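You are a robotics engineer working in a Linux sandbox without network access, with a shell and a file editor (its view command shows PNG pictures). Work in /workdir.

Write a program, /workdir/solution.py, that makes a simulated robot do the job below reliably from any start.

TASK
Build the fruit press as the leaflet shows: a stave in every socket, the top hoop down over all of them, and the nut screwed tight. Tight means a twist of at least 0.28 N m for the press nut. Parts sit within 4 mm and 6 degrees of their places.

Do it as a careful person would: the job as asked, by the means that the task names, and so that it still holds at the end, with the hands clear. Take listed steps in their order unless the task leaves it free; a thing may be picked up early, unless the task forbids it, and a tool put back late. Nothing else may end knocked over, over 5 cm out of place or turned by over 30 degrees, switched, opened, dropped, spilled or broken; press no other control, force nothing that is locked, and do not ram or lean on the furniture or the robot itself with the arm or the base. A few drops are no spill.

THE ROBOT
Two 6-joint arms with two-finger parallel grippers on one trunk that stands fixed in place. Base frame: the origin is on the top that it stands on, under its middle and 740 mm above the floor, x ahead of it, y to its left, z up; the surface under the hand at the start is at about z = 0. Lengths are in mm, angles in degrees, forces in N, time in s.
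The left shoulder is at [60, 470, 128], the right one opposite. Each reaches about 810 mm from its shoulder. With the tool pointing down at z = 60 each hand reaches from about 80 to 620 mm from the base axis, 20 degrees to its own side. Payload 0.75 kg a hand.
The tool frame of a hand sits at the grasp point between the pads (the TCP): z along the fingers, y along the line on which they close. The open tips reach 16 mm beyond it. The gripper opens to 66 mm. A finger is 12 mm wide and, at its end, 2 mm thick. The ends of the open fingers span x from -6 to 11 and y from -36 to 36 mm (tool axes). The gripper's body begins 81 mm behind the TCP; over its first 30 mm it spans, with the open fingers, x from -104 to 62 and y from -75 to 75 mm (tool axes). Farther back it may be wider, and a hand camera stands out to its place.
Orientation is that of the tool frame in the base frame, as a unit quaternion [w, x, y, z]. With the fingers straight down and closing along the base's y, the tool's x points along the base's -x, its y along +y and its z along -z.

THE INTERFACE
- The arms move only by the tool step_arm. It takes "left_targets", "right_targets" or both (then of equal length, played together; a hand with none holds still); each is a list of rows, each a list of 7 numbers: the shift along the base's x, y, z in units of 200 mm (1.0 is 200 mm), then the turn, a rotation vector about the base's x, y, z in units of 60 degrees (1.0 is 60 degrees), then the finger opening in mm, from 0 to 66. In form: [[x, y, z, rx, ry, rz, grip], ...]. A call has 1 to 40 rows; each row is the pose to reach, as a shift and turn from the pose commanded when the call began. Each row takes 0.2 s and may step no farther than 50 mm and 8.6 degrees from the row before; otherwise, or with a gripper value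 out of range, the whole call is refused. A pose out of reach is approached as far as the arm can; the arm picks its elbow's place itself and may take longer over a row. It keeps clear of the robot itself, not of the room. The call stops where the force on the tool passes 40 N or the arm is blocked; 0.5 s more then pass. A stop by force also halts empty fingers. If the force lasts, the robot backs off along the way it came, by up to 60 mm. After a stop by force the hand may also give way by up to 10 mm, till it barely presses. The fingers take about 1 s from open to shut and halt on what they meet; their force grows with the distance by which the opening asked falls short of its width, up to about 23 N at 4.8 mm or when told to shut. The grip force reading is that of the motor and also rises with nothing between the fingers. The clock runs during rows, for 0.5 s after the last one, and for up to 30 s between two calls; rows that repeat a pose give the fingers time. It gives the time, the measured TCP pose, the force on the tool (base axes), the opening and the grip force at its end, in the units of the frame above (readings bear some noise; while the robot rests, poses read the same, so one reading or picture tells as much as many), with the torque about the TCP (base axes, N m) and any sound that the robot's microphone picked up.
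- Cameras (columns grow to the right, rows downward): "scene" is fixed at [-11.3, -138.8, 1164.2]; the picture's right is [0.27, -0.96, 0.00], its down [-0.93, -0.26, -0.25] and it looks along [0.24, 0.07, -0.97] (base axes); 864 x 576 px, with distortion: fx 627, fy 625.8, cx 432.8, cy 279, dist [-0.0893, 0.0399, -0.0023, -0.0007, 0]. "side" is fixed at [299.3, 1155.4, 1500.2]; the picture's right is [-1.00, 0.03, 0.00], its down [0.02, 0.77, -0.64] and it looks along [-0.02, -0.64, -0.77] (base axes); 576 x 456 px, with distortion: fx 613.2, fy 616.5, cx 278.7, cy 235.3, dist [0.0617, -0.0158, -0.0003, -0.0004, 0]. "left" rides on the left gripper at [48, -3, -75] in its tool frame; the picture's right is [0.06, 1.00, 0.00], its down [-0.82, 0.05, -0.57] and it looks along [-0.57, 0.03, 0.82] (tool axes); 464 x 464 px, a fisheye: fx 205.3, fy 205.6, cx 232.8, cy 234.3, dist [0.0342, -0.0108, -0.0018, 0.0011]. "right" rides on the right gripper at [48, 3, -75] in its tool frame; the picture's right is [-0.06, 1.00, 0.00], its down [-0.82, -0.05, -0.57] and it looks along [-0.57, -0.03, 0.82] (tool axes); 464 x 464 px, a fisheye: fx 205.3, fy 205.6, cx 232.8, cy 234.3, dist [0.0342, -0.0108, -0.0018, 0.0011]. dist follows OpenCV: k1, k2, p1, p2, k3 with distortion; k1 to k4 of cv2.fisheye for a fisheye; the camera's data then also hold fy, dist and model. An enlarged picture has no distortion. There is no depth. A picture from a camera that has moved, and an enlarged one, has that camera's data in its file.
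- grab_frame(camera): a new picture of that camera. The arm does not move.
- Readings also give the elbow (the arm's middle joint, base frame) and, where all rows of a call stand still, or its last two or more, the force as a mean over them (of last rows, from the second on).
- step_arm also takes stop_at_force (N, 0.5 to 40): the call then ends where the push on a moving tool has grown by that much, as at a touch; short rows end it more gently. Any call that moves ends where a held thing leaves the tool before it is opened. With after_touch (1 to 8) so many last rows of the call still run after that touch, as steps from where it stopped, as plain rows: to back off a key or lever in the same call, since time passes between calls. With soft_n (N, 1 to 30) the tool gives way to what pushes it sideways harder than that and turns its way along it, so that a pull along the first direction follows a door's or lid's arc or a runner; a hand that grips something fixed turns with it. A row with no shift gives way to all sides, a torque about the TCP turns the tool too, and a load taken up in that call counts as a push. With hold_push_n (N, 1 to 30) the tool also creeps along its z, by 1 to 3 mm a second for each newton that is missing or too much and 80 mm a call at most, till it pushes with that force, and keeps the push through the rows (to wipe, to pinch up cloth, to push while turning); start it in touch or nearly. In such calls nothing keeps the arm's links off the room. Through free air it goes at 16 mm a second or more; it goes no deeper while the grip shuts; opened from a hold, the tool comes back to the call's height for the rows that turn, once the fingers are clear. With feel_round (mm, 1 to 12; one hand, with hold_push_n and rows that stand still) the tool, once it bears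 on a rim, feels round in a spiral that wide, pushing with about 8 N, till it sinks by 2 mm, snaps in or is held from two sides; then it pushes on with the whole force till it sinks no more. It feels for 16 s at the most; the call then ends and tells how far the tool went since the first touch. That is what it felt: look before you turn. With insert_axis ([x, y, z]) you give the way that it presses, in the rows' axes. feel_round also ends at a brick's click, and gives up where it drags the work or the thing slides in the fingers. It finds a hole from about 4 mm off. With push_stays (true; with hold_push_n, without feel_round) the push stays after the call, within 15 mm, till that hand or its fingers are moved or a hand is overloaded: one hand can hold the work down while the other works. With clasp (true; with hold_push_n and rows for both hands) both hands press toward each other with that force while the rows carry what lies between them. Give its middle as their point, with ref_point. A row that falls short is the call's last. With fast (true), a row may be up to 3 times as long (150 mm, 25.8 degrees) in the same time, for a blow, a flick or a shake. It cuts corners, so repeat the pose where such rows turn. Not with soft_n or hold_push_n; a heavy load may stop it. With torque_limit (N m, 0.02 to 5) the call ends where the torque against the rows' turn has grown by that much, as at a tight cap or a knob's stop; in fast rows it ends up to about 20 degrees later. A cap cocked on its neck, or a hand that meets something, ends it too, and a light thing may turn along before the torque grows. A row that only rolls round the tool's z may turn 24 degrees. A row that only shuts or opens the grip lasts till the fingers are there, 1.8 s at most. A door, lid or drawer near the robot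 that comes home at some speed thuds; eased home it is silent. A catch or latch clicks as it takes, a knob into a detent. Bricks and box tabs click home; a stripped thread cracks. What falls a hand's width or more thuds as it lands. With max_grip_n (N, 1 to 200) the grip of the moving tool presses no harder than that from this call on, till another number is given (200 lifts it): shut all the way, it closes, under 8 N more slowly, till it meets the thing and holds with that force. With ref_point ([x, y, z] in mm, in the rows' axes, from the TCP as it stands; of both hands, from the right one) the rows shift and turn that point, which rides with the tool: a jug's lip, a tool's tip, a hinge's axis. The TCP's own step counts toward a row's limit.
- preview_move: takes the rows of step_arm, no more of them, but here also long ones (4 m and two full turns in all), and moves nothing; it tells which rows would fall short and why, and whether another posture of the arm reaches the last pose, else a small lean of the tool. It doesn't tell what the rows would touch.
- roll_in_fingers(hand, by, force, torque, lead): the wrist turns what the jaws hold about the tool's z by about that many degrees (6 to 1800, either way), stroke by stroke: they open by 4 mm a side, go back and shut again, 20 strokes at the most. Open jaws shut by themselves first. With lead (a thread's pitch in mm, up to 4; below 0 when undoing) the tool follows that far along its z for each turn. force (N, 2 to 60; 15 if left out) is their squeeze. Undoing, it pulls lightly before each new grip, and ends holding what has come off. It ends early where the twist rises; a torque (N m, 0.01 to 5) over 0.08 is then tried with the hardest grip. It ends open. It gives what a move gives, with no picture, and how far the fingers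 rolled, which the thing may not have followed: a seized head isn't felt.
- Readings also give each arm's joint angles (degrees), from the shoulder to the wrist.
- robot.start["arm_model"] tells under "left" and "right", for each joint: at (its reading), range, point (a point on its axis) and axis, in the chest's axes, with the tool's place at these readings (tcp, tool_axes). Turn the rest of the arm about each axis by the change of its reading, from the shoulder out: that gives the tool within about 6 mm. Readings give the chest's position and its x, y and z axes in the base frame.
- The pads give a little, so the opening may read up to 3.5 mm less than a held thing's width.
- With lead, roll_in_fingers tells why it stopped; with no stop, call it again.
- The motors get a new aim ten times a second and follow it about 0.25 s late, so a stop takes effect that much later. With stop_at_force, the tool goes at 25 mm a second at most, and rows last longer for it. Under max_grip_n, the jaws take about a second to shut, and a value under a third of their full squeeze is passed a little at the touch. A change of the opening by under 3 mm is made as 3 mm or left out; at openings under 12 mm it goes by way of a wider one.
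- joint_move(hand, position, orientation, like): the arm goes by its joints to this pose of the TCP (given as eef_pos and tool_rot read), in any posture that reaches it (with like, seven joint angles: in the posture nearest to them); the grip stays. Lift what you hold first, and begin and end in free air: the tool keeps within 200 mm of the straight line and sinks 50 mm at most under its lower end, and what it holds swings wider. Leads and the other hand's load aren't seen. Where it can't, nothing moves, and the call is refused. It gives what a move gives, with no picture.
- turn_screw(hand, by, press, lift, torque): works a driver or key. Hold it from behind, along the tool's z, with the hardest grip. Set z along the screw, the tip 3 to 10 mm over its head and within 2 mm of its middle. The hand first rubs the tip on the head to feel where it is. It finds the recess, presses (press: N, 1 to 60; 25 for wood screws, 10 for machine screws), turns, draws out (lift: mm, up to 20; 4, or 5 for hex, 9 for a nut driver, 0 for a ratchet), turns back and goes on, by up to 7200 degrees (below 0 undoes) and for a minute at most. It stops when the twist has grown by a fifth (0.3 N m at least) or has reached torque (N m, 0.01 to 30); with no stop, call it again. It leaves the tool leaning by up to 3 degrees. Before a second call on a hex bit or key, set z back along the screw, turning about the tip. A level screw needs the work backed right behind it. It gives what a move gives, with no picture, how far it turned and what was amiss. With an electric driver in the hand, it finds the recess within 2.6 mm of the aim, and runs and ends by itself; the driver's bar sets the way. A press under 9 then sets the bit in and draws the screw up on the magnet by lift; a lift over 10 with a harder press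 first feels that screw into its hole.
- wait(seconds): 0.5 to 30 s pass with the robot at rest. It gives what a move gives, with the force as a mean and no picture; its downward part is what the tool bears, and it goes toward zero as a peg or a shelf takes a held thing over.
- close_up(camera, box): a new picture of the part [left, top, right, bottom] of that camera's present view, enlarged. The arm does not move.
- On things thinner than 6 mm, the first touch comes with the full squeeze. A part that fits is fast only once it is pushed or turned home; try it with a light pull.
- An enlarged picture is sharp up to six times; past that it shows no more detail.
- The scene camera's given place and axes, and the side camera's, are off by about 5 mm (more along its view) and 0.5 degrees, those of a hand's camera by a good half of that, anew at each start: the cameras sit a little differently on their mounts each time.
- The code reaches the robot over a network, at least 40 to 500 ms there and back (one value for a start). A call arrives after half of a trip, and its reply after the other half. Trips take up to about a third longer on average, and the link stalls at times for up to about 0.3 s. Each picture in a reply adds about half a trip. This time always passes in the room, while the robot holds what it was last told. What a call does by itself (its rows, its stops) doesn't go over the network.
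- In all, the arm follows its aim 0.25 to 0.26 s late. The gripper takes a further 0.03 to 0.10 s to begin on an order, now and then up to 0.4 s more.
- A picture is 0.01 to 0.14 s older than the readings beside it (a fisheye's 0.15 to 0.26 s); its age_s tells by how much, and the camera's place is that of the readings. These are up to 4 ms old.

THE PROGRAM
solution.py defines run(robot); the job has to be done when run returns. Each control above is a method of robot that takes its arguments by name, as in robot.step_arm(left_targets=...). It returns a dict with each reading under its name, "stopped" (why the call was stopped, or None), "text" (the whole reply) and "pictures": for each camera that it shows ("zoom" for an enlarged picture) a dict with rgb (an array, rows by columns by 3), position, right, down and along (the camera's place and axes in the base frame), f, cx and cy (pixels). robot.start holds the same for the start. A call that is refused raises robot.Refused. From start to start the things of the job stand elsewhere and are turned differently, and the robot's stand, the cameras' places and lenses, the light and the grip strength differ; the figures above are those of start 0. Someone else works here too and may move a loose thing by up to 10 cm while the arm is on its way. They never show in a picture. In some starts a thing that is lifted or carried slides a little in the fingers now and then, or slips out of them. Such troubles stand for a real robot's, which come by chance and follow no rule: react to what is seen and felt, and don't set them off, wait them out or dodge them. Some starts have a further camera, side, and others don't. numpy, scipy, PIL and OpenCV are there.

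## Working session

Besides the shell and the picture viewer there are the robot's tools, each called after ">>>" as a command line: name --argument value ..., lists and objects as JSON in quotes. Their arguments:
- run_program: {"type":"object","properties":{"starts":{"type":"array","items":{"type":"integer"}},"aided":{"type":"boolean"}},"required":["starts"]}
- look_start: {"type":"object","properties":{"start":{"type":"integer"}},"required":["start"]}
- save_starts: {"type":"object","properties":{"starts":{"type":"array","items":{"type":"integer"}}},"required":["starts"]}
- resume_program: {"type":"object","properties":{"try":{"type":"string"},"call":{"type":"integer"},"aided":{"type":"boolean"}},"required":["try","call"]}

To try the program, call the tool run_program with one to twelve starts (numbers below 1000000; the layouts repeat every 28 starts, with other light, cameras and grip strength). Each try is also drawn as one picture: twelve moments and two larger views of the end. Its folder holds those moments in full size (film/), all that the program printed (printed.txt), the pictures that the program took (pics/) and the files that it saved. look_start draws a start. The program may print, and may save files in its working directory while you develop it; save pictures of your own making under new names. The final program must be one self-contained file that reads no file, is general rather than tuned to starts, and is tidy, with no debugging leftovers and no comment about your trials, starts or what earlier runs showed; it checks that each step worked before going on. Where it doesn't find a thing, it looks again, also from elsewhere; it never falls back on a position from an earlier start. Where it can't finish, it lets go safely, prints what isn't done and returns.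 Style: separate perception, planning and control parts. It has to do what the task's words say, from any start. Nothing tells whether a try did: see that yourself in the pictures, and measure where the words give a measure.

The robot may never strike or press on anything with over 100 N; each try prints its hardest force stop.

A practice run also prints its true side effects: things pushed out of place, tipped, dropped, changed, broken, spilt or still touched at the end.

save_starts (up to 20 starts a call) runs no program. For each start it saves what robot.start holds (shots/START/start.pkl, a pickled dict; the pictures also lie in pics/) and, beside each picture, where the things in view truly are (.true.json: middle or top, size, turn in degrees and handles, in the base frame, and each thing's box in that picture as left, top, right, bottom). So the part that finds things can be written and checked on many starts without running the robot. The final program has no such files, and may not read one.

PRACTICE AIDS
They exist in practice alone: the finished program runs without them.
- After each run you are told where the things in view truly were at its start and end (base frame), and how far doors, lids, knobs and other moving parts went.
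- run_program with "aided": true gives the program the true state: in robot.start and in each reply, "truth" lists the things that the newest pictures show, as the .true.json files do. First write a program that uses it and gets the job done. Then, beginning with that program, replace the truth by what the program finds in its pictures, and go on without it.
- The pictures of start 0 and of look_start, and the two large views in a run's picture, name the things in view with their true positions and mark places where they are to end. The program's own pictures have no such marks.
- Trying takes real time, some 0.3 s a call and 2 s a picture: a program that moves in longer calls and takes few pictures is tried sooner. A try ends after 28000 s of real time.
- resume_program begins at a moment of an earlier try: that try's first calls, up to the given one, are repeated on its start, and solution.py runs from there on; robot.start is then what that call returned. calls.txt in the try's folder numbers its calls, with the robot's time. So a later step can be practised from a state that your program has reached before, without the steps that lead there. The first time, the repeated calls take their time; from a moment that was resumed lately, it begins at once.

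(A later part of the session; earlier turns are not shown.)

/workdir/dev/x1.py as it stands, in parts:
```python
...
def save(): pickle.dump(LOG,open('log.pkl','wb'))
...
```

```bash
cd /workdir; cat src/70_job.py
```

```text
# =============================================================================
# Control: taking and leaving parts
# =============================================================================

class Handler(Finder):
    """Carries out moves, and checks each part of them."""

    def close_in(self, arm, thing, G):
        """Brings the tool from 50 mm off to the pose G in a thing's frame, measuring the thing on the way."""
        planned = thing.pose @ G
        self.locate(arm, thing, 3 if thing.is_astray else 1.5 if thing.handled else 0.5, 2.5 if thing.seat else 8)
        if differs(planned, thing.pose @ G, 12, 18):
            raise Setback(f"the {thing.kind.name} has moved")
        arm.slide(shifted(thing.pose @ G, way_off(planned) * 22), 14, rest=0)
        arm.slide(shifted(thing.pose @ G, way_off(planned) * 2), 7)
        self.locate(arm, thing, 1 if thing.is_astray else 0.5, 1.5, 1.5)
        if differs(arm.tool, thing.pose @ G, 8, 10):
            raise Setback(f"the fingers did not get to the {thing.kind.name}")
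        arm.trim(thing.pose @ G, PAD, 1.4, 1.5, 2)

    def approach(self, arm, thing, G, opening):
        """Brings the tool down to the pose G in a thing's frame."""
        self.hover(arm, shifted(thing.pose @ G, way_off(thing.pose @ G) * 50), PAD)
        arm.grip(opening)
        if thing.seat and thing.seat.base.kind is EMPTY_RACK:
            planned = thing.pose
            self.locate(arm, thing.seat.base, 0.5, 8)
            if differs(planned, thing.pose, 10, 28):
                self.world.lose(thing.seat.base)
                raise Setback("the rack has moved")
        self.close_in(arm, thing, G)

    def shove(self, shove):
        arm = shove.arm
        self.world.mishaps[shove.way] += 1
        shove.thing.misses = 0
        self.approach(arm, shove.thing, shove.G, shove.gape)
        self.world.lose(shove.thing)
        start = arm.tool
        arm.grip(0)
        try:
            arm.slide(shifted(start, shove.shift), 4, free=False)
        finally:
            arm.grip(shove.gape)
        if not shove.gape:
            arm.slide(shifted(start, UP * 8), 10, free=False)
        arm.slide(shifted(arm.tool, way_off(start) * 50), 10)

    def grab(self, arm, thing, grasp, turn_over):
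        """Shuts the fingers on a part, and takes it for the arm's load."""
        arm.grasp, arm.in_hand = grasp, inverse(arm.tool) @ thing.pose @ turn_over
        arm.in_hand[1, 3] -= carry(arm.in_hand, carry(grasp.tool, PAD))[1]
        arm.grip(0)
        thing.handled = True
        if not arm.is_holding:
            arm.grip(grasp.gape)
            raise Setback(f"the {thing.kind.name} was missed")
        self.world.lose(thing)
        arm.load = thing

    def take(self, move):
        arm, thing, is_loose = move.arm, move.thing, not move.thing.seat
        turn_over = inverse(thing.pose) @ move.take.pose
        thing.misses += 1
        self.approach(arm, thing, turn_over @ move.grasp.tool, move.grasp.gape_at(move.take.pose @ move.grasp.tool))
        self.grab(arm, thing, move.grasp, turn_over)
        thing.misses = 0
        if is_loose and (shift := way_out(self.world, arm)).any():
            arm.slide(shifted(arm.tool, shift + UP * 4), 5, free=False)
        arm.slide(shifted(arm.tool, UP * 32), 6)
        self.see_load(arm)

    def pass_on(self, giver):
        """Passes the load to the other hand, which takes it from its top."""
        thing, taker = giver.load, self.world.other(giver)
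        cost, q, grasp, stance = meeting(self.world, giver, thing.kind, inverse(giver.in_hand), giver.width)
        if cost == np.inf:
            raise Setback(f"the hands cannot meet at the {thing.kind.name}")
        turn_over = inverse(giver.calibration.tool(q) @ giver.in_hand) @ stance.pose
        taker.grip(grasp.gape)
        self.travel(giver, q)
        self.see_load(giver)
        T = giver.load_pose @ turn_over @ grasp.tool
        self.go(taker, leaning(taker, shifted(T, way_off(T) * 50), T[:3, 3])[0])
        try:
            thing.pose = giver.load_pose
            self.close_in(taker, thing, turn_over @ grasp.tool)
            self.grab(taker, thing, grasp, turn_over)
            giver.load = None
            giver.grip(giver.grasp.release)
            giver.slide(shifted(giver.tool, -20 * giver.tool[:3, 2]), 5, free=False)
        finally:
            thing.pose = None
            for arm in (giver, taker):
                arm.slide(shifted(arm.tool, -40 * arm.tool[:3, 2]), 8, free=False)
        self.see_load(taker)

    def stance_as_held(self, arm, seat, T):
        """The stance for leaving the load at the pose T of a seat, as it now sits in the fingers."""
        stance = leaving(arm, seat, inverse(arm.in_hand), arm.grasp.release, self.world.obstacles(), [T])
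        if stance.cost == np.inf:
            raise Setback(f"the {seat.kind.name} has slid in the fingers")
        return stance

    @staticmethod
    def peck(arm, seat, T):
        """Lines the load up just over its entry and lowers it by the shoulder alone, which keeps it in line."""
        entry, point = T[2, 3] + seat.depth, arm.in_hand[:3, 3]
        q = arm.calibration.joints(arm.tool_for(T, entry))
        if q is None:
            raise Setback("a pose is out of reach")
        way = arm.linkage.jacobian(q, carry(arm.linkage.tool(q), point))[3:, 1]
        down = np.eye(6)[1] / -way[2]
        ready = arm.calibration.tool(q - 6.5 * down)
        arm.slide(ready, free=False)
        arm.trim(ready, point, 0.4 if seat.on_spindle else 0.7, 3, 1.2, unit(way))
        depth = arm.load_pose[2, 3] - max(entry - 11, T[2, 3])
        arm.follow([arm.q + down * depth * share for share in (0.25, 0.5, 0.75, 1)], free=False)
        return seat.depth < 8 or arm.load_pose[2, 3] < entry - 5

    def insert(self, arm, seat, stance):
        """Gets the load past the seat's entry, trying round the place where that is seen.  Gives the stance as it is then."""
        turn_over = inverse(seat.pose) @ stance.pose
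        entry = seat.pose[2, 3] + seat.depth
        for ring in np.array([1, -1, 1.6]) * (1.3 if seat.on_spindle else 2.0):
            if seat.on_spindle:
                above = vantage(self.world, arm, arm.tool_for(seat.pose @ turn_over, entry + 26))
            else:
                above = arm.tool_for(seat.pose @ turn_over, entry + (30 if seat.kind is STAVE else 20))
            self.hover(arm, above, arm.in_hand[:3, 3])
            self.see_load(arm)
            if seat.base is not self.world.press:
                self.locate(arm, seat.base, 0.5, 4)
            elif not self.see_press(arm):
                raise Setback("the press is not seen")
            stance = Stance(stance.cost, seat.pose @ turn_over, stance.drop)
            arm.slide(arm.tool_for(stance.pose, entry + (24 if seat.kind is STAVE else 16)), 15)
            for offset in [np.zeros(3), *circle(ring, 0, 3)]:
                if differs(arm.grasp.tool, inverse(arm.in_hand), 4, 4):
                    stance = self.stance_as_held(arm, seat, stance.pose)
                if self.peck(arm, seat, shifted(stance.pose, offset)):
                    return stance
                arm.slide(shifted(arm.tool, UP * 10), free=False)
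                self.see_load(arm)
        raise Setback(f"the {seat.kind.name} does not go in")

    def release(self, arm, T, seat=None):
        """Opens the fingers, takes the part to be at the pose T and lifts the hand off it."""
        thing, arm.load = arm.load, None
        thing.pose, thing.seat = T, seat
        arm.grip(arm.grasp.release)
        arm.slide(shifted(arm.tool, way_off(arm.tool) * 24), 6)

    def leave(self, arm, seat, stance):
        """Leaves the load at a seat and sees how it sits."""
        thing = arm.load
        if seat.base:
            stance = self.insert(arm, seat, stance)
        else:
            self.hover(arm, arm.tool_for(stance.pose, stance.pose[2, 3] + 25), arm.in_hand[:3, 3])
        height = stance.pose[2, 3] + (stance.drop or (-1.5 if seat.base else -3))
        arm.slide(arm.tool_for(stance.pose, height), 8, free=False)
        if not arm.is_holding:
            raise Setback(f"the {thing.kind.name} has slipped out of the fingers")
        if seat.base and arm.load_pose[2, 3] > height + 12:
            raise Setback(f"the {thing.kind.name} sticks on its way down")
        self.release(arm, stance.pose, seat if seat.base else None)
        self.locate(arm, thing, 1.5, 1.5 if seat.base else 4, 5)

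    def put_down(self, arm):
        """Frees the hand of its load: in a rack if it can, else on the table, else where it is."""
        thing, world = arm.load, self.world
        arm.grip(0)
        thing.last_pose, place = arm.load_pose, arm.load_pose[:3, 3]
        seats = [seat for seat in world.vacant(STAVE) if thing.kind is STAVE and seat.base is not world.press]
        seats = sorted(itertools.filterfalse(world.is_blocked, seats), key=lambda seat: norm(seat.pose[:3, 3] - place))[:4]
        for R in (*thing.kind.rests, arm.load_pose[:3, :3]):
            seats += table_seats(world, thing, R, [arm])
        for seat in seats:
            if not arm.load or not arm.is_holding:
                break
            stance = leaving(arm, seat, inverse(arm.in_hand), arm.grasp.release, world.obstacles())
            if stance.cost < np.inf:
                with contextlib.suppress(*TROUBLES):
                    self.leave(arm, seat, stance)
        if arm.load:
            thing.last_pose, arm.load = arm.load_pose, None
            arm.grip(arm.grasp.release)

    def free_hands(self):
        for arm in self.arms:
            if arm.load:
                self.put_down(arm)


# =============================================================================
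# Control: the job
# =============================================================================

TIGHT = 0.7


class Builder(Handler):
    """Works through the leaflet's steps."""

    def __init__(self, robot):
        super().__init__(robot)
        self.doubts, self.is_tight = [], False

    def inspect(self, seat):
        """Looks from above at a part that is at a seat, to see whether it sits properly."""
        thing, arm = self.world.occupant(seat), self.nearest(seat.pose[:3, 3])
        self.travel(arm, overlook(arm, seat.pose[:3, 3] * (1, 1, 0) + UP * 45, 10))
        arm.grip(66)
        self.see_press(arm)
        self.locate(arm, thing, 1.5, 2, 5)
        thing.fitted = seat.misfit(thing.pose) < 1

    def advance(self, seat):
        """Takes the next step toward filling a seat."""
        world = self.world
        self.find(world.missing(seat.kind, *((RACK, EMPTY_RACK) if seat.kind is STAVE else ())))
        if world.occupant(seat):
            self.inspect(seat)
            if world.filled(seat):
                return
        move = next_move(world, seat)
        if isinstance(move, Shove):
            return self.shove(move)
        try:
            self.take(move)
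            if isinstance(move, Swap):
                self.pass_on(move.arm)
                return self.free_hands()
            self.leave(move.arm, move.seat, move.leave)
        except Setback:
            if move.arm.load or move.thing.pose is not None:
                world.mishaps[move.arm, move.grasp] += 1
            raise
        move.thing.fitted = move.seat is seat and seat.misfit(move.thing.pose) < 1

    def persist(self, action, is_done, tries):
        """Repeats an action till it has done its work.  After a setback it frees the hands and looks the table over."""
        while tries > 0:
            tries -= 1
            try:
                action()
            except TROUBLES as setback:
                print(f"Setback: {setback}")
                tries -= 4 * isinstance(setback, Impasse)
                self.free_hands()
                with contextlib.suppress(*TROUBLES):
                    self.review()
            if is_done():
                return True
        return False

    def fill(self, seat):
        """Fills a seat.  A part that is in but won't sit quite properly is left so, and noted."""
        if not self.persist(lambda: self.advance(seat), lambda: self.world.filled(seat), 14):
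            thing = self.world.occupant(seat)
            if not thing or not seat.holds(thing.pose):
                raise Setback(f"the {seat.kind.name} could not be fitted")
            thing.fitted = True
            self.doubts.append(f"a {seat.kind.name} does not seem to sit properly")

    def see_nut(self, arm, nut):
        starts = [nut.pose @ upright(0, 0, 0, yaw) for yaw in (0, 25, -25, 50, -50, 75, -75)]
        T = self.see(arm, NUT.shape, starts, (2, 2, 6, 2, 2, 2), [(PRESS.shape, self.world.press.pose)])
        if T is None:
            raise Setback("the press nut is not seen on the spindle")
        nut.pose = flat(T, T[2, 3])

    def stroke(self, arm, nut):
        """Turns the nut by half a turn, with the open fingers against its wings.  True if it resists."""
        across = heading(arm.calibration.tool(spanner(arm, nut.pose, 42))[:3, 1])
        roll = wrap(across - yaw_of(nut.pose) - 35, 180) - 35
        arm.follow([spanner(arm, nut.pose, 42, roll)])
        arm.follow([spanner(arm, nut.pose, height, roll) for height in (34, 26, 19, 13)])
        resists = False
        if not arm.roll(110 - arm.q[5], torque_limit=0.15):
            for _ in range(16):
                resists = arm.twist > TIGHT
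                if resists or not arm.roll(2.0):
                    break
        nut.pose = upright(*nut.pose[:3, 3], heading(arm.tool[:3, 1]) - 32)
        arm.roll(arm.q[5] - arm.command[5] - 12)
        arm.follow([spanner(arm, nut.pose, height, arm.q[5]) for height in (19, 26, 34, 42)])
        return resists

    def tighten(self):
        """Screws the nut down till its twist rises, and sees that it has come down on the washer."""
        nut = self.world.occupant(self.world.steps[-1][0])
        arm = self.nearest(nut.pose[:3, 3])
        self.travel(arm, spanner(arm, nut.pose, 42))
        arm.grip(42)
        self.see_press(arm)
        self.see_nut(arm, nut)
        for _ in range(20):
            resists = self.stroke(arm, nut)
            self.see_nut(arm, nut)
            if resists:
                self.is_tight = nut.pose[2, 3] < NUT_SEAT + 5
                return

    def survey(self):
        self.find(self.world.missing(*STOCK))
        if self.world.press.pose is None:
            raise Setback("the press is not to be seen")
        for arm in self.arms:
            self.calibrate(arm)

    def build(self):
        if not self.persist(self.survey, lambda: all(arm.calibration.is_made for arm in self.arms), 3):
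            raise Setback("the arms could not take their bearings")
        for step in self.world.steps:
            while seats := [seat for seat in step if not self.world.filled(seat)]:
                self.fill(hardest(self.world, seats))
        self.persist(self.tighten, lambda: self.is_tight, 4)

    def withdraw(self):
        """Leaves both hands empty and clear of the work."""
        self.free_hands()
        for arm in self.arms * 2:
            with contextlib.suppress(Setback):
                self.park(arm)

    def undone(self):
        vacant = [f"a {seat.kind.name} is not fitted" for step in self.world.steps for seat in step if not self.world.filled(seat)]
        return vacant + self.doubts + ([] if self.is_tight else ["the press nut is not tight"])


def run(robot):
    builder = Builder(robot)
    try:
        builder.build()
    except TROUBLES as setback:
        print(f"Stopped: {setback}")
    finally:
        builder.withdraw()
    print("\n".join(f"Not done: {item}" for item in builder.undone()) or "The press is built and its nut is tight.")
```

```bash
cd /workdir; cat runs/042_start523532/printed.txt | cut -c1-220 | head -70; echo ------; cat runs/042_start606845/printed.txt | cut -c1-200 | head -30; ls runs/042_start523532; cat dev/st.py; cat dev/e_nut.py
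```

```text
Setback: the left arm was stopped: stopped in row 3 (left hand): the force on the tool passed its limit at 40 N (the readings are from after the stop); the commanded pose is now the measured one
Setback: the right arm was stopped: stopped in row 4 (right hand): the arm was blocked (upper arm on something outside); the commanded pose is now the measured one
Setback: the right arm was stopped: stopped in row 5 (right hand): the arm was blocked; the commanded pose is now the measured one
Setback: the right arm was stopped: stopped in row 6 (right hand): the arm was blocked; the commanded pose is now the measured one
Setback: the right arm was stopped: stopped in row 5 (right hand): the arm was blocked (upper arm on something outside); the commanded pose is now the measured one
Setback: the right arm was stopped: stopped in row 5 (right hand): the arm was blocked; the commanded pose is now the measured one
Setback: the right arm was stopped: stopped in row 6 (right hand): the arm was blocked; the commanded pose is now the measured one
Setback: the right arm was stopped: stopped in row 5 (right hand): the arm was blocked; the commanded pose is now the measured one
Setback: the right arm was stopped: stopped in row 5 (right hand): the arm was blocked; the commanded pose is now the measured one
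Setback: the right arm was stopped: stopped in row 6 (right hand): the arm was blocked; the commanded pose is now the measured one
Setback: the right arm was stopped: stopped in row 4 (right hand): the arm was blocked (upper arm on something outside); the commanded pose is now the measured one
Setback: the right arm was stopped: stopped in row 5 (right hand): the arm was blocked; the commanded pose is now the measured one
Setback: the right arm was stopped: stopped in row 6 (right hand): the arm was blocked; the commanded pose is now the measured one
Setback: the right arm was stopped: stopped in row 4 (right hand): the arm was blocked (upper arm on something outside); the commanded pose is now the measured one
Stopped: the top hoop could not be fitted
Not done: a top hoop is not fitted
Not done: a press plate is not fitted
Not done: a press block is not fitted
Not done: a press block is not fitted
Not done: a washer is not fitted
Not done: a press nut is not fitted
Not done: the press nut is not tight
------
Setback: the washer has moved
Setback: the washer has moved
Setback: the washer has moved
Setback: the washer has moved
Setback: the washer has moved
Setback: the washer has moved
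Setback: the washer has moved
Setback: the washer has moved
Setback: the washer has moved
Setback: the washer has moved
Setback: the washer has moved
Setback: the washer has moved
Setback: the washer has moved
Setback: the washer has moved
Stopped: the washer could not be fitted
Not done: a washer is not fitted
Not done: a press nut is not fitted
Not done: the press nut is not tight
calls.txt
film
film.png
pics
printed.txt
solution.py
import sys,os,pickle,time; sys.path.insert(0,'/workdir/dev')
import lib; from lib import *
np.set_printoptions(precision=1,suppress=True,linewidth=200)
Arm.keep_outs=keep_outs(np.array([60,470,128.])); Thing.misses=0
def state(path):
    G=vars(lib); reg={n:k for n,k in G.items() if isinstance(k,(Kind,type))}; reg['robot']=None
    reg.update({'%s/%d'%(k.name,i):g for k,gs in GRASPS.items() for i,g in enumerate(gs+PINCHES[k])})
    class U(pickle.Unpickler):
        def persistent_load(s,n): return reg[n]
    return U(open('/workdir/runs/'+path,'rb')).load()[0]
def gname(k,g): return (GRASPS[k]+[None]*(100-len(GRASPS[k]))+PINCHES[k]).index(g)
def fresh_builder(robot):
    old=restore(robot,'/workdir/runs/029_start51/state_475.pkl')
    start=dict(pickle.load(open('/workdir/shots/23/start.pkl','rb')))
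    start.update({k:v for k,v in robot.start.items() if k!='pictures'})
    start['pictures']={h:robot.grab_frame(camera=h)['pictures'][h] for h in ('left','right')}
    robot.start=start
    b=Builder(robot); b.world=old.world; b.world.arms=b.arms; b.world.mishaps.clear()
    for arm in b.arms: arm.command=arm.q-arm.band(arm.q)[0]; arm.opening=arm.width; arm.fall_in_step()
    nut=next(t for t in b.world.things if t.kind is NUT)
    nut.pose=nut.seat=None; nut.handled=True; nut.last_pose=upright(304,257,30)
    for t in b.world.things: note(t.kind.name,None if t.pose is None else t.pose[:3,3],t.fitted)
    return b
_send=Arm.send
def send(self,commands,**k):
    r=_send(self,commands,**k); P=carry(self.tool,hand_skin(self.width))
    if P[:,2].min()<45: note('      force',np.array(self.reply[self.hand+'_contact_force']),'lowest %.1f'%P[:,2].min(),'q',self.q,'lag',self.q-commands[-1],self.stopped or '')
    return r
Arm.send=send
def experiment(robot):
    b=fresh_builder(robot)
    try: b.build()
    except Setback as s: print('Stopped',s)
    except Enough: pass
    b.withdraw(); print(b.undone())
```

```bash
cd /workdir; cat src/40_camera.py; ls shots | tr '\n' ' '; ls shots/16 shots/16/pics; cat dev/hooks.py; cat dev/build.py dev/go.sh
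```

```text
# =============================================================================
# Perception: pictures and the fit of a shape to their edges
# =============================================================================

def camera_view(robot, camera):
    """A new picture of a camera."""
    return View(robot.grab_frame(camera=camera)["pictures"][camera],
                lambda box: robot.close_up(camera=camera, box=box)["pictures"]["zoom"])


class View:
    """A picture with its lens and the pose of its camera (x right, y down, z ahead).

    zoom, if given, takes a box of the picture and gives an enlarged picture of it.
    """

    def __init__(self, picture, zoom=None):
        u, _, vt = np.linalg.svd(np.stack([picture["right"], picture["down"], picture["along"]], 1))
        self.camera = self.given = pose(picture["position"], u @ vt)
        self.image = np.asarray(picture["rgb"], np.float32)
        self.size = np.array(self.image.shape[1::-1])
        self.focal = np.array([picture["f"], picture.get("fy", picture["f"])])
        self.centre = np.array([picture["cx"], picture["cy"]])
        self.lens, self.distortion = picture.get("model"), picture.get("dist")
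        self.zoom, self.screens, self.fields = zoom, [], {}

    @property
    def eye(self):
        return self.camera[:3, 3]

    def table(self):
        return table_colour(self)

    def pixels(self, points):
        local = (np.asarray(points, float) - self.eye) @ self.camera[:3, :3]
        if self.lens == "fisheye":
            off = norm(local[..., :2]) + 1e-9
            angle = np.arctan2(off, local[..., 2]).clip(0, 1.7)
            bent = angle * np.polyval(np.r_[self.distortion[::-1], 1.0], angle ** 2)
            flat = local[..., :2] * (bent / off)[..., None]
        else:
            flat = local[..., :2] / np.maximum(local[..., 2:], 1e-3)
            if self.lens == "radial":
                k1, k2, p1, p2, k3 = self.distortion
                x, y = flat[..., 0], flat[..., 1]
                r2 = np.minimum(x * x + y * y, 2.0)
                gain = 1 + r2 * (k1 + r2 * (k2 + r2 * k3))
                flat = np.stack([x * gain + 2 * p1 * x * y + p2 * (r2 + 2 * x * x),
                                 y * gain + 2 * p2 * x * y + p1 * (r2 + 2 * y * y)], -1)
        return flat * self.focal + self.centre

    def rays(self, pixels):
        """Directions of pixels in the camera's frame, for a lens without distortion."""
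        flat = (np.asarray(pixels, float) - self.centre) / self.focal
        return unit(np.concatenate([flat, np.ones_like(flat[..., :1])], -1))

    def shows(self, pixels, margin=3):
        inside = (pixels > margin).all(-1) & (pixels < self.size - 1 - margin).all(-1)
        if self.lens == "fisheye":
            inside &= norm(pixels - self.centre) < self.size[0] / 2 - 4 - margin
        return inside

    def sample(self, pixels, image=None):
        flat = np.asarray(pixels, np.float32).clip(-1e4, 1e4)
        count = flat.size // 2
        grid = np.resize(flat, (count // 512 + 1, 512, 2))
        values = cv2.remap(self.image if image is None else image, grid, None, cv2.INTER_LINEAR, borderMode=cv2.BORDER_REPLICATE)
        return values.reshape(-1, *values.shape[2:])[:count].reshape(flat.shape[:-1] + values.shape[2:])

    def hidden(self, points, others=(), grow=1.5):
        """Which points lie behind the gripper or behind other (shape, pose) pairs."""
        hidden = np.zeros(len(points), bool)
        for shape, T in [*self.screens, *others]:
            back = inverse(T)
            hidden |= shape.hides(carry(back, points), carry(back, self.eye), grow)
        return hidden

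    def box_round(self, points):
        """The box of the picture's own shape that holds the points."""
        pixels = self.pixels(points)
        low, high = np.maximum(pixels.min(0) - 8, 0), np.minimum(pixels.max(0) + 8, self.size)
        half = self.size / 2 * np.clip(((high - low) / self.size).max(), 1 / 6, 0.8)
        middle = np.clip((low + high) / 2, half, self.size - half)
        return [int(v) for v in np.r_[middle - half, middle + half]]

    def closer(self, points):
        """A new view, enlarged on the points."""
        close = View(self.zoom(self.box_round(points)))
        close.camera, close.screens, close.table = self.camera @ inverse(self.given) @ close.given, self.screens, self.table
        return close

    def scale_at(self, point):
        """Pixels to the mm."""
        across = unit(np.cross(point - self.eye, self.camera[:3, 1]))
        return float(norm(self.pixels(point + across) - self.pixels(point)))


def facing_edges(view, shape, T):
    """The edge samples that the shape itself does not hide from the camera."""
    eye = carry(inverse(T), view.eye)
    edges = shape.edges_from(eye)
    return edges[~shape.hides(edges[:, 0], eye, -0.25)]


def visible_edges(view, shape, T, others=()):
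    """The shape's edge samples that show in the view, with their pixels and normals there."""
    edges = facing_edges(view, shape, T)
    points = carry(T, edges[:, 0])
    pixels = view.pixels(points)
    along = view.pixels(carry(T, edges[:, 0] + 0.1 * edges[:, 1])) - pixels
    normals = unit(along[:, ::-1] * [1, -1])
    darker = view.pixels(carry(T, edges[:, 0] + 0.1 * edges[:, 2])) - pixels
    normals[(darker * normals).sum(1) < 0] *= -1
    keep = view.shows(pixels) & ~view.hidden(points, others)
    return edges[keep], pixels[keep], normals[keep]


def contrast(change, brightness):
    """How strongly a change of colour shows; hue counts more than shade."""
    shade = change.mean(-1, keepdims=True)
    return np.sqrt(shade[..., 0] ** 2 + 1.5 * ((change - shade) ** 2).sum(-1)) / (brightness + 25)


def edge_peaks(view, pixels, normals, signed, reach):
    """Places and strengths of the edges that are met along the normals."""
    offsets = np.arange(-reach - 1, reach + 1.01, 0.5)
    line = pixels[:, None] + normals[:, None] * offsets[None, :, None]
    aside = (normals[:, ::-1] * [1, -1])[:, None]
    profile = sum(view.sample(line + k * aside) for k in (-1, 0, 1)) / 3
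    change = 2 * np.gradient(profile, axis=1)
    brightness = profile.mean((1, 2))[:, None]
    strength = np.where(signed[:, None], -change[..., 0] / (brightness + 25), contrast(change, brightness))
    before, here, after = strength[:, :-2], strength[:, 1:-1], strength[:, 2:]
    peak = (here >= before) & (here > after) & (here > 0.02)
    places = offsets[1:-1] + 0.25 * (before - after) / np.minimum(before - 2 * here + after, -1e-9)
    return np.where(peak, places, 0), np.where(peak, np.minimum(here, 0.4), 0)


class Fit:
    """A shape's pose, the share of its edges that agree, and the information on a step about the pivot."""

    def __init__(self, T, support=0.0, count=0, information=np.zeros((6, 6))):
        self.pose, self.support, self.count, self.information = T, support, count, information


def fit_shape(view, shape, start, spread, reach, others=(), pivot=None, expected=None):
    """Moves the shape until its edges lie on those of the picture.

    spread gives the likely step (three turns, three shifts) from the expected
    pose, reach how many pixels off the start may be.
    """
    expected = start if expected is None else expected
    pivot = expected[:3, 3] if pivot is None else pivot
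    prior = np.diag(1 / np.square(spread))
    step = step_between(expected, start, pivot)
    reaches = [reach]
    while reaches[-1] > 2.5:
        reaches.append(max(2.0, 0.5 * reaches[-1]))
    for reach in reaches + [2.0]:
        edges, pixels, normals = visible_edges(view, shape, nudged(expected, step, pivot), others)
        if len(edges) < 12:
            return Fit(start)
        places, strengths = edge_peaks(view, pixels, normals, edges[:, 2].any(1), np.ceil(reach))

        def offsets(trial):
            return ((view.pixels(carry(nudged(expected, trial, pivot), edges[:, 0])) - pixels) * normals).sum(1)

        slopes = np.stack([offsets(step + d * 0.01) * 100 for d in np.eye(6)], 1)
        change, rows = np.zeros(6), np.arange(len(edges))
        for width in reach * np.array([0.8, 0.6, 0.45, 0.35]):
            misses = places - (slopes @ change)[:, None]
            best = (np.sqrt(strengths) * np.exp(-0.5 * (misses / (1.4 * width)) ** 2)).argmax(1)
            miss, strength = misses[rows, best], strengths[rows, best]
            weights = np.minimum(strength / 0.08, 1) / (1 + (miss / width) ** 2) ** 2 / max(1.0, width / 2) ** 2
            information = slopes.T @ (slopes * weights[:, None])
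            change += np.linalg.solve(information + prior, slopes.T @ (weights * miss) - prior @ (step + change))
        step = step + change
    agree = (np.abs(miss) < 1.0) & (strength > 0.025)
    return Fit(nudged(expected, step, pivot), agree.mean(), int(agree.sum()), information)
0 1 10 11 12 13 14 15 16 17 18 19 2 20 21 22 23 24 25 26 27 3 4 5 6 7 8 9 shots/16:
pics
start.pkl

shots/16/pics:
000_left.json
000_left.png
000_left.true.json
000_right.json
000_right.png
000_right.true.json
000_scene.json
000_scene.png
000_scene.true.json
000_side.json
000_side.png
000_side.true.json
import pickle, time, traceback, copy, io
np.set_printoptions(precision=1,suppress=True,linewidth=200)
LOG=[]; OUT=open('log.txt','w'); STATE=dict(calls=0,clock=0,b=None,quiet=0); MOVES=[]
def note(*a): print(*a,file=OUT,flush=True)
_G=globals()
_NAMES={id(k.shape):n for n,k in list(_G.items()) if isinstance(k,Kind) and n!='FEET'}; _NAMES[id(RIMS)]='RIMS'
def keep(name,view,**k):
    if not hasattr(view,'raw'): view.raw=cv2.imencode('.png',view.image.astype(np.uint8),[cv2.IMWRITE_PNG_COMPRESSION,1])[1]
    LOG.append(dict(name=name,png=view.raw,camera=view.camera.copy(),focal=view.focal,centre=view.centre,lens=view.lens,distortion=view.distortion,call=STATE['calls'],**k))
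_measure=measure
def measure(view,shape,start,spread,others=(),pivot=None,**k):
    f=_measure(view,shape,start,spread,others,pivot,**k)
    if not STATE['quiet']:
        n=_NAMES.get(id(shape),'other'); px=visible_edges(view,shape,f.pose,others)[1]
        keep(n,view,pose=f.pose,start=start,spread=spread,px=px,support=f.support,pivot=pivot,others=[(_NAMES[id(s)],T) for s,T in others if id(s) in _NAMES],screens=[T for s,T in view.screens],width=STATE.get('width'))
        note('    #%d %s %.2f n%d'%(len(LOG)-1,n,f.support,f.count),step_between(start,f.pose,start[:3,3] if pivot is None else pivot))
    return f
_candidates=candidates
def candidates(view,kind,*a,**k):
    STATE['quiet']+=1; t=time.process_time()
    try: r=_candidates(view,kind,*a,**k)
    finally: STATE['quiet']-=1
    keep('search '+kind.name,view); note('   #%d candidates %s'%(len(LOG)-1,kind.name),[tuple(np.r_[T[:2,3],yaw_of(T)].round().astype(int).tolist()) for T in r],'%.1fs'%(time.process_time()-t)); return r
_suspects=suspects
def _kn(known): return [(_NAMES[id(s)],T) for s,T in known if id(s) in _NAMES]
_scored=scored
def scored(view,kind,poses,depth,known):
    STATE['quiet']+=1
    try: r=_scored(view,kind,poses,depth,known)
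    finally: STATE['quiet']-=1
    keep('scored '+kind.name,view,pose=r[0][1],support=r[0][0],px=visible_edges(view,kind.shape,r[0][1],known)[1],poses=poses,known=_kn(known),table=view.table)
    note('    #%d scored'%(len(LOG)-1),[(round(s,2),kind.middle(T).round().astype(int).tolist(),round(lean_of(T))) for s,T in r[:3]]); return r
_rummage=rummage
def rummage(view,kind,centre,known):
    r=_rummage(view,kind,centre,known); keep('rummage '+kind.name,view,px=visible_edges(view,kind.shape,r[0])[1],centre_=centre,known=_kn(known),table=view.table); return r
def suspects(view,kind,centre,known,starts=()):
    t=time.process_time(); n=len(LOG); r=_suspects(view,kind,centre,known,starts)
    note('   #%d suspects %s at %s'%(n,kind.name,centre),[(round(float(p[0][0]),2),kind.middle(p[0][1]).round().astype(int).tolist(),round(lean_of(p[0][1]))) for p in r],'%.1fs'%(time.process_time()-t)); return r
_second=Finder.second_look
def second_look(self,kind,pairs,eye):
    s,T=_second(self,kind,pairs,eye); note('   #%d SECOND %s %.2f'%(len(LOG)-1,kind.name,s),'' if T is None else 'at %s lean %.0f'%(kind.middle(T),lean_of(T))); return s,T
Finder.second_look=second_look
class Spy:
    def __init__(s,r): s.r=r; s.start=r.start; s.Refused=r.Refused
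    def __getattr__(s,n):
        def f(**k):
            STATE['calls']+=1; r=getattr(s.r,n)(**k); STATE['clock']=r.get('clock') or STATE['clock']
            if r.get('stopped') or 'sound' in r.get('text','') or 'out of reach' in r.get('text',''): note('    !',n,r.get('stopped'),'|',' '.join(l for l in r['text'].split('\n') if not l.startswith(('left_','right_','chest','clock')))[:300],r.get('sound'))
            return r
        return f
def where(arm):
    w=STATE['b'].world; T=arm.load_pose if arm.load else arm.tool; P=np.eye(4) if w.press.pose is None else w.press.pose
    return '%s %s lean %.1f w%.1f c%d t%.0f'%(arm.hand[0],carry(inverse(P),T[:3,3]),lean_of(T if arm.load else T@pose((0,0,0),FINGERS_DOWN)),arm.width,STATE['calls'],STATE['clock'])
def spy(cls,name):
    g=getattr(cls,name); static=isinstance(cls.__dict__[name],staticmethod)
    def f(*a,**k):
        c=STATE['calls']; arm=next(x for x in a if isinstance(x,Arm))
        if name=='look': STATE['width']=arm.width; return g(*a,**k)
        r=g(*a,**k); extra=''
        if name in('trim','slide'): extra=step_between(arm.tool,a[1],carry(arm.tool,a[2] if name=='trim' else PAD))
        if name=='stroke': extra='twist %.2f'%STATE.pop('twist',0)
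        if name=='see_load': extra=step_between(arm.grasp.tool,inverse(arm.in_hand),carry(arm.grasp.tool,PAD))
        if name=='see_nut': extra=np.r_[a[2].pose[:3,3],yaw_of(a[2].pose)]
        note('  %s%s %s +%d'%(name,'' if r is None else '=%s'%r,where(arm),STATE['calls']-c),extra); return r
    setattr(cls,name,staticmethod(f) if static else f)
for _n in('trim','slide','grip','look'): spy(Arm,_n)
spy(Rig,'go'); spy(Rig,'see_load'); spy(Handler,'peck'); spy(Builder,'stroke'); spy(Builder,'see_nut')
_roll=Arm.roll
def roll(self,*a,**k):
    r=_roll(self,*a,**k); STATE['twist']=max(STATE.get('twist',0),self.twist); return r
Arm.roll=roll
_follow=Arm.follow
def follow(self,path,*a,**k):
    q,u=self.q.copy(),self.command.copy(); r=_follow(self,path,*a,**k); MOVES.append((self.hand,len(path),k.get('free',True),q,u,path[-1],self.q.copy(),self.command.copy(),self.play.copy(),STATE['clock'])); return r
Arm.follow=follow
_next=next_move
def next_move(world,seat):
    t=time.process_time(); m=_next(world,seat)
    if isinstance(m,Shove): note('SHOVE %s %s gape %.1f from %s by %s (%.1fs)'%(seat.kind.name,m.arm.hand,m.gape,m.thing.pose[:3,3],m.shift,time.process_time()-t)); return m
    if isinstance(m,Swap): note('SWAP %s %s pinch %d cost %.1f (%.1fs)'%(seat.kind.name,m.arm.hand,PINCHES[seat.kind].index(m.grasp),m.cost,time.process_time()-t)); return m
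    note('MOVE %s %s grasp %d cost %.1f drop %g %s from %s to %s (%.1fs)'%(seat.kind.name,m.arm.hand,(GRASPS[seat.kind]+[None]*(100-len(GRASPS[seat.kind]))+PINCHES[seat.kind]).index(m.grasp),m.cost,m.leave.drop,'' if m.seat is seat else 'RELAY',m.thing.pose[:3,3],carry(inverse(world.press.pose),m.seat.pose[:3,3]),time.process_time()-t)); return m
_misfit=Seat.misfit
def misfit(self,T):
    r=_misfit(self,T); note('  MISFIT %s %.2f'%(self.kind.name,r),step_between(np.eye(4),inverse(self.pose)@T,np.zeros(3))); return r
Seat.misfit=misfit
_place=World.place
def place(self,thing,T):
    if thing.pose is None: note('  FOUND %s %s yaw %.0f lean %.0f'%(thing.kind.name,T[:3,3],yaw_of(T),lean_of(T)))
    return _place(self,thing,T)
World.place=place
def _setback(self,*a):
    Exception.__init__(self,*a); st=[f.name for f in traceback.extract_stack()[:-1] if f.name not in('f','<lambda>')]
    if 'column' not in st and not ('best_overlook' in st and 'leaning' in st): note('SETBACK',*a,'c%d'%STATE['calls'],'/'.join(st[-5:]))
Setback.__init__=_setback
def _registry():
    r={n:k for n,k in _G.items() if isinstance(k,(Kind,type)) and getattr(k,'__module__',None)==Kind.__module__}
    r.update({'%s/%d'%(k.name,i):g for k,gs in GRASPS.items() for i,g in enumerate(gs+PINCHES[k])}); return r
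def dump(obj,path,robot):
    ids={id(v):n for n,v in _registry().items()}; ids[id(robot)]='robot'
    class P(pickle.Pickler):
        def persistent_id(s,o): return ids.get(id(o))
    with open(path,'wb') as f: P(f).dump(obj)
def checkpoint(b):
    note('CHECKPOINT call %d'%STATE['calls']); dump((b,STATE['calls']),'state_%d.pkl'%STATE['calls'],b.robot)
Arm.keep_outs=keep_outs(np.array([60,470,128.])); Thing.misses=0
def restore(robot,path):
    reg=_registry(); reg['robot']=robot
    class U(pickle.Unpickler):
        def persistent_load(s,n): return reg[n]
    b,STATE['calls']=U(open(path,'rb')).load(); STATE['b']=b; return b
def _slim(self):
    d=dict(self.__dict__); d['image']=np.zeros((2,2,3),np.float32); d['fields']={}; d['zoom']=None; d.pop('raw',None); return d
View.__getstate__=_slim
def _slim_arm(self):
    d=dict(self.__dict__); d['reply']={k:v for k,v in d['reply'].items() if k!='pictures'}; return d
Arm.__getstate__=_slim_arm
def _checked(name):
    g=getattr(Builder,name)
    def f(self,*a):
        try: checkpoint(self)
        except Exception as e: note('no checkpoint',repr(e))
        return g(self,*a)
    setattr(Builder,name,f)
_checked('advance'); _checked('tighten')
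_init=Builder.__init__
def init(self,robot): STATE['b']=self; _init(self,robot)
Builder.__init__=init
_run=run
def run(robot):
    robot=Spy(robot)
    try: _G.get('experiment',_run)(robot)
    except Exception: traceback.print_exc(file=OUT); print(traceback.format_exc(limit=-3))
    finally:
        note('END calls %d clock %.0f cpu %.0f'%(STATE['calls'],STATE['clock'],time.process_time())); pickle.dump(LOG,open('log.pkl','wb')); pickle.dump(MOVES,open('moves.pkl','wb'))
class Enough(Exception): pass
CFG=dict(restore=None,fills=99,p=0,seed=0,per=1,kinds=None,share=(0.1,0.95))
_fill=Builder.fill
def fill(self,seat):
    if CFG['fills']<=0: raise Enough()
    _fill(self,seat); CFG['fills']-=1
Builder.fill=fill
_follow2=Arm.follow
def follow(self,path,*a,**k):
    if self.load and len(path)>12 and CFG['p'] and getattr(self.load,'drops',0)<CFG['per'] and (not CFG['kinds'] or self.load.kind.name in CFG['kinds']):
        rng=np.random.default_rng(CFG['seed']*100000+STATE['calls'])
        if rng.random()<CFG['p']:
            n=max(2,int(len(path)*rng.uniform(*CFG['share']))); self.load.drops=getattr(self.load,'drops',0)+1
            _follow2(self,path[:n],free=False,rest=0); self.opening=min(66,self.width+8); note('INJECT drop',self.load.kind.name,where(self),self.load_pose[:3,3])
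            _follow2(self,path[n:n+3] or path[-1:],free=False,rest=0); raise Setback('injected drop')
    return _follow2(self,path,*a,**k)
Arm.follow=follow
def resumed(robot):
    b=restore(robot,'/workdir/runs/'+CFG['restore']) if CFG['restore'] else Builder(robot)
    if 'prepare' in _G: prepare(b)
    try: b.build()
    except Setback as s: print('Stopped',s)
    except Enough: pass
    b.withdraw(); print(b.undone())
experiment=resumed
import glob,sys
files=sorted(glob.glob('/workdir/src/*.py'))
txt='\n\n'.join(open(f).read() for f in files)
open('/workdir/dev/lib.py','w').write(txt)
for f in sys.argv[1:]: txt+='\n\n'+open(f).read()
open('/workdir/solution.py','w').write(txt)
compile(txt,'solution.py','exec')
#!/bin/bash
echo "CFG.update($1)" > /workdir/dev/e_x.py; [ -n "$2" ] && echo -e "$2" >> /workdir/dev/e_x.py
cd /workdir && python3 dev/build.py dev/hooks.py dev/e_x.py && echo built
```

```bash
cd /workdir; python3 - <<'E'
from PIL import Image, ImageDraw
ims=[]
for s in range(28):
    im=Image.open(f'shots/{s}/pics/000_scene.png').convert('RGB').resize((432,288)); ImageDraw.Draw(im).text((4,4),str(s),fill=(255,255,0)); ims.append(im)
W=Image.new('RGB',(432*4,288*4))
for i,im in enumerate(ims[:16]): W.paste(im,(i%4*432,i//4*288))
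W.save('v/a.png')
W=Image.new('RGB',(432*4,288*3))
for i,im in enumerate(ims[16:]): W.paste(im,(i%4*432,i//4*288))
W.save('v/b.png')
E
```

```text
(no output)
```

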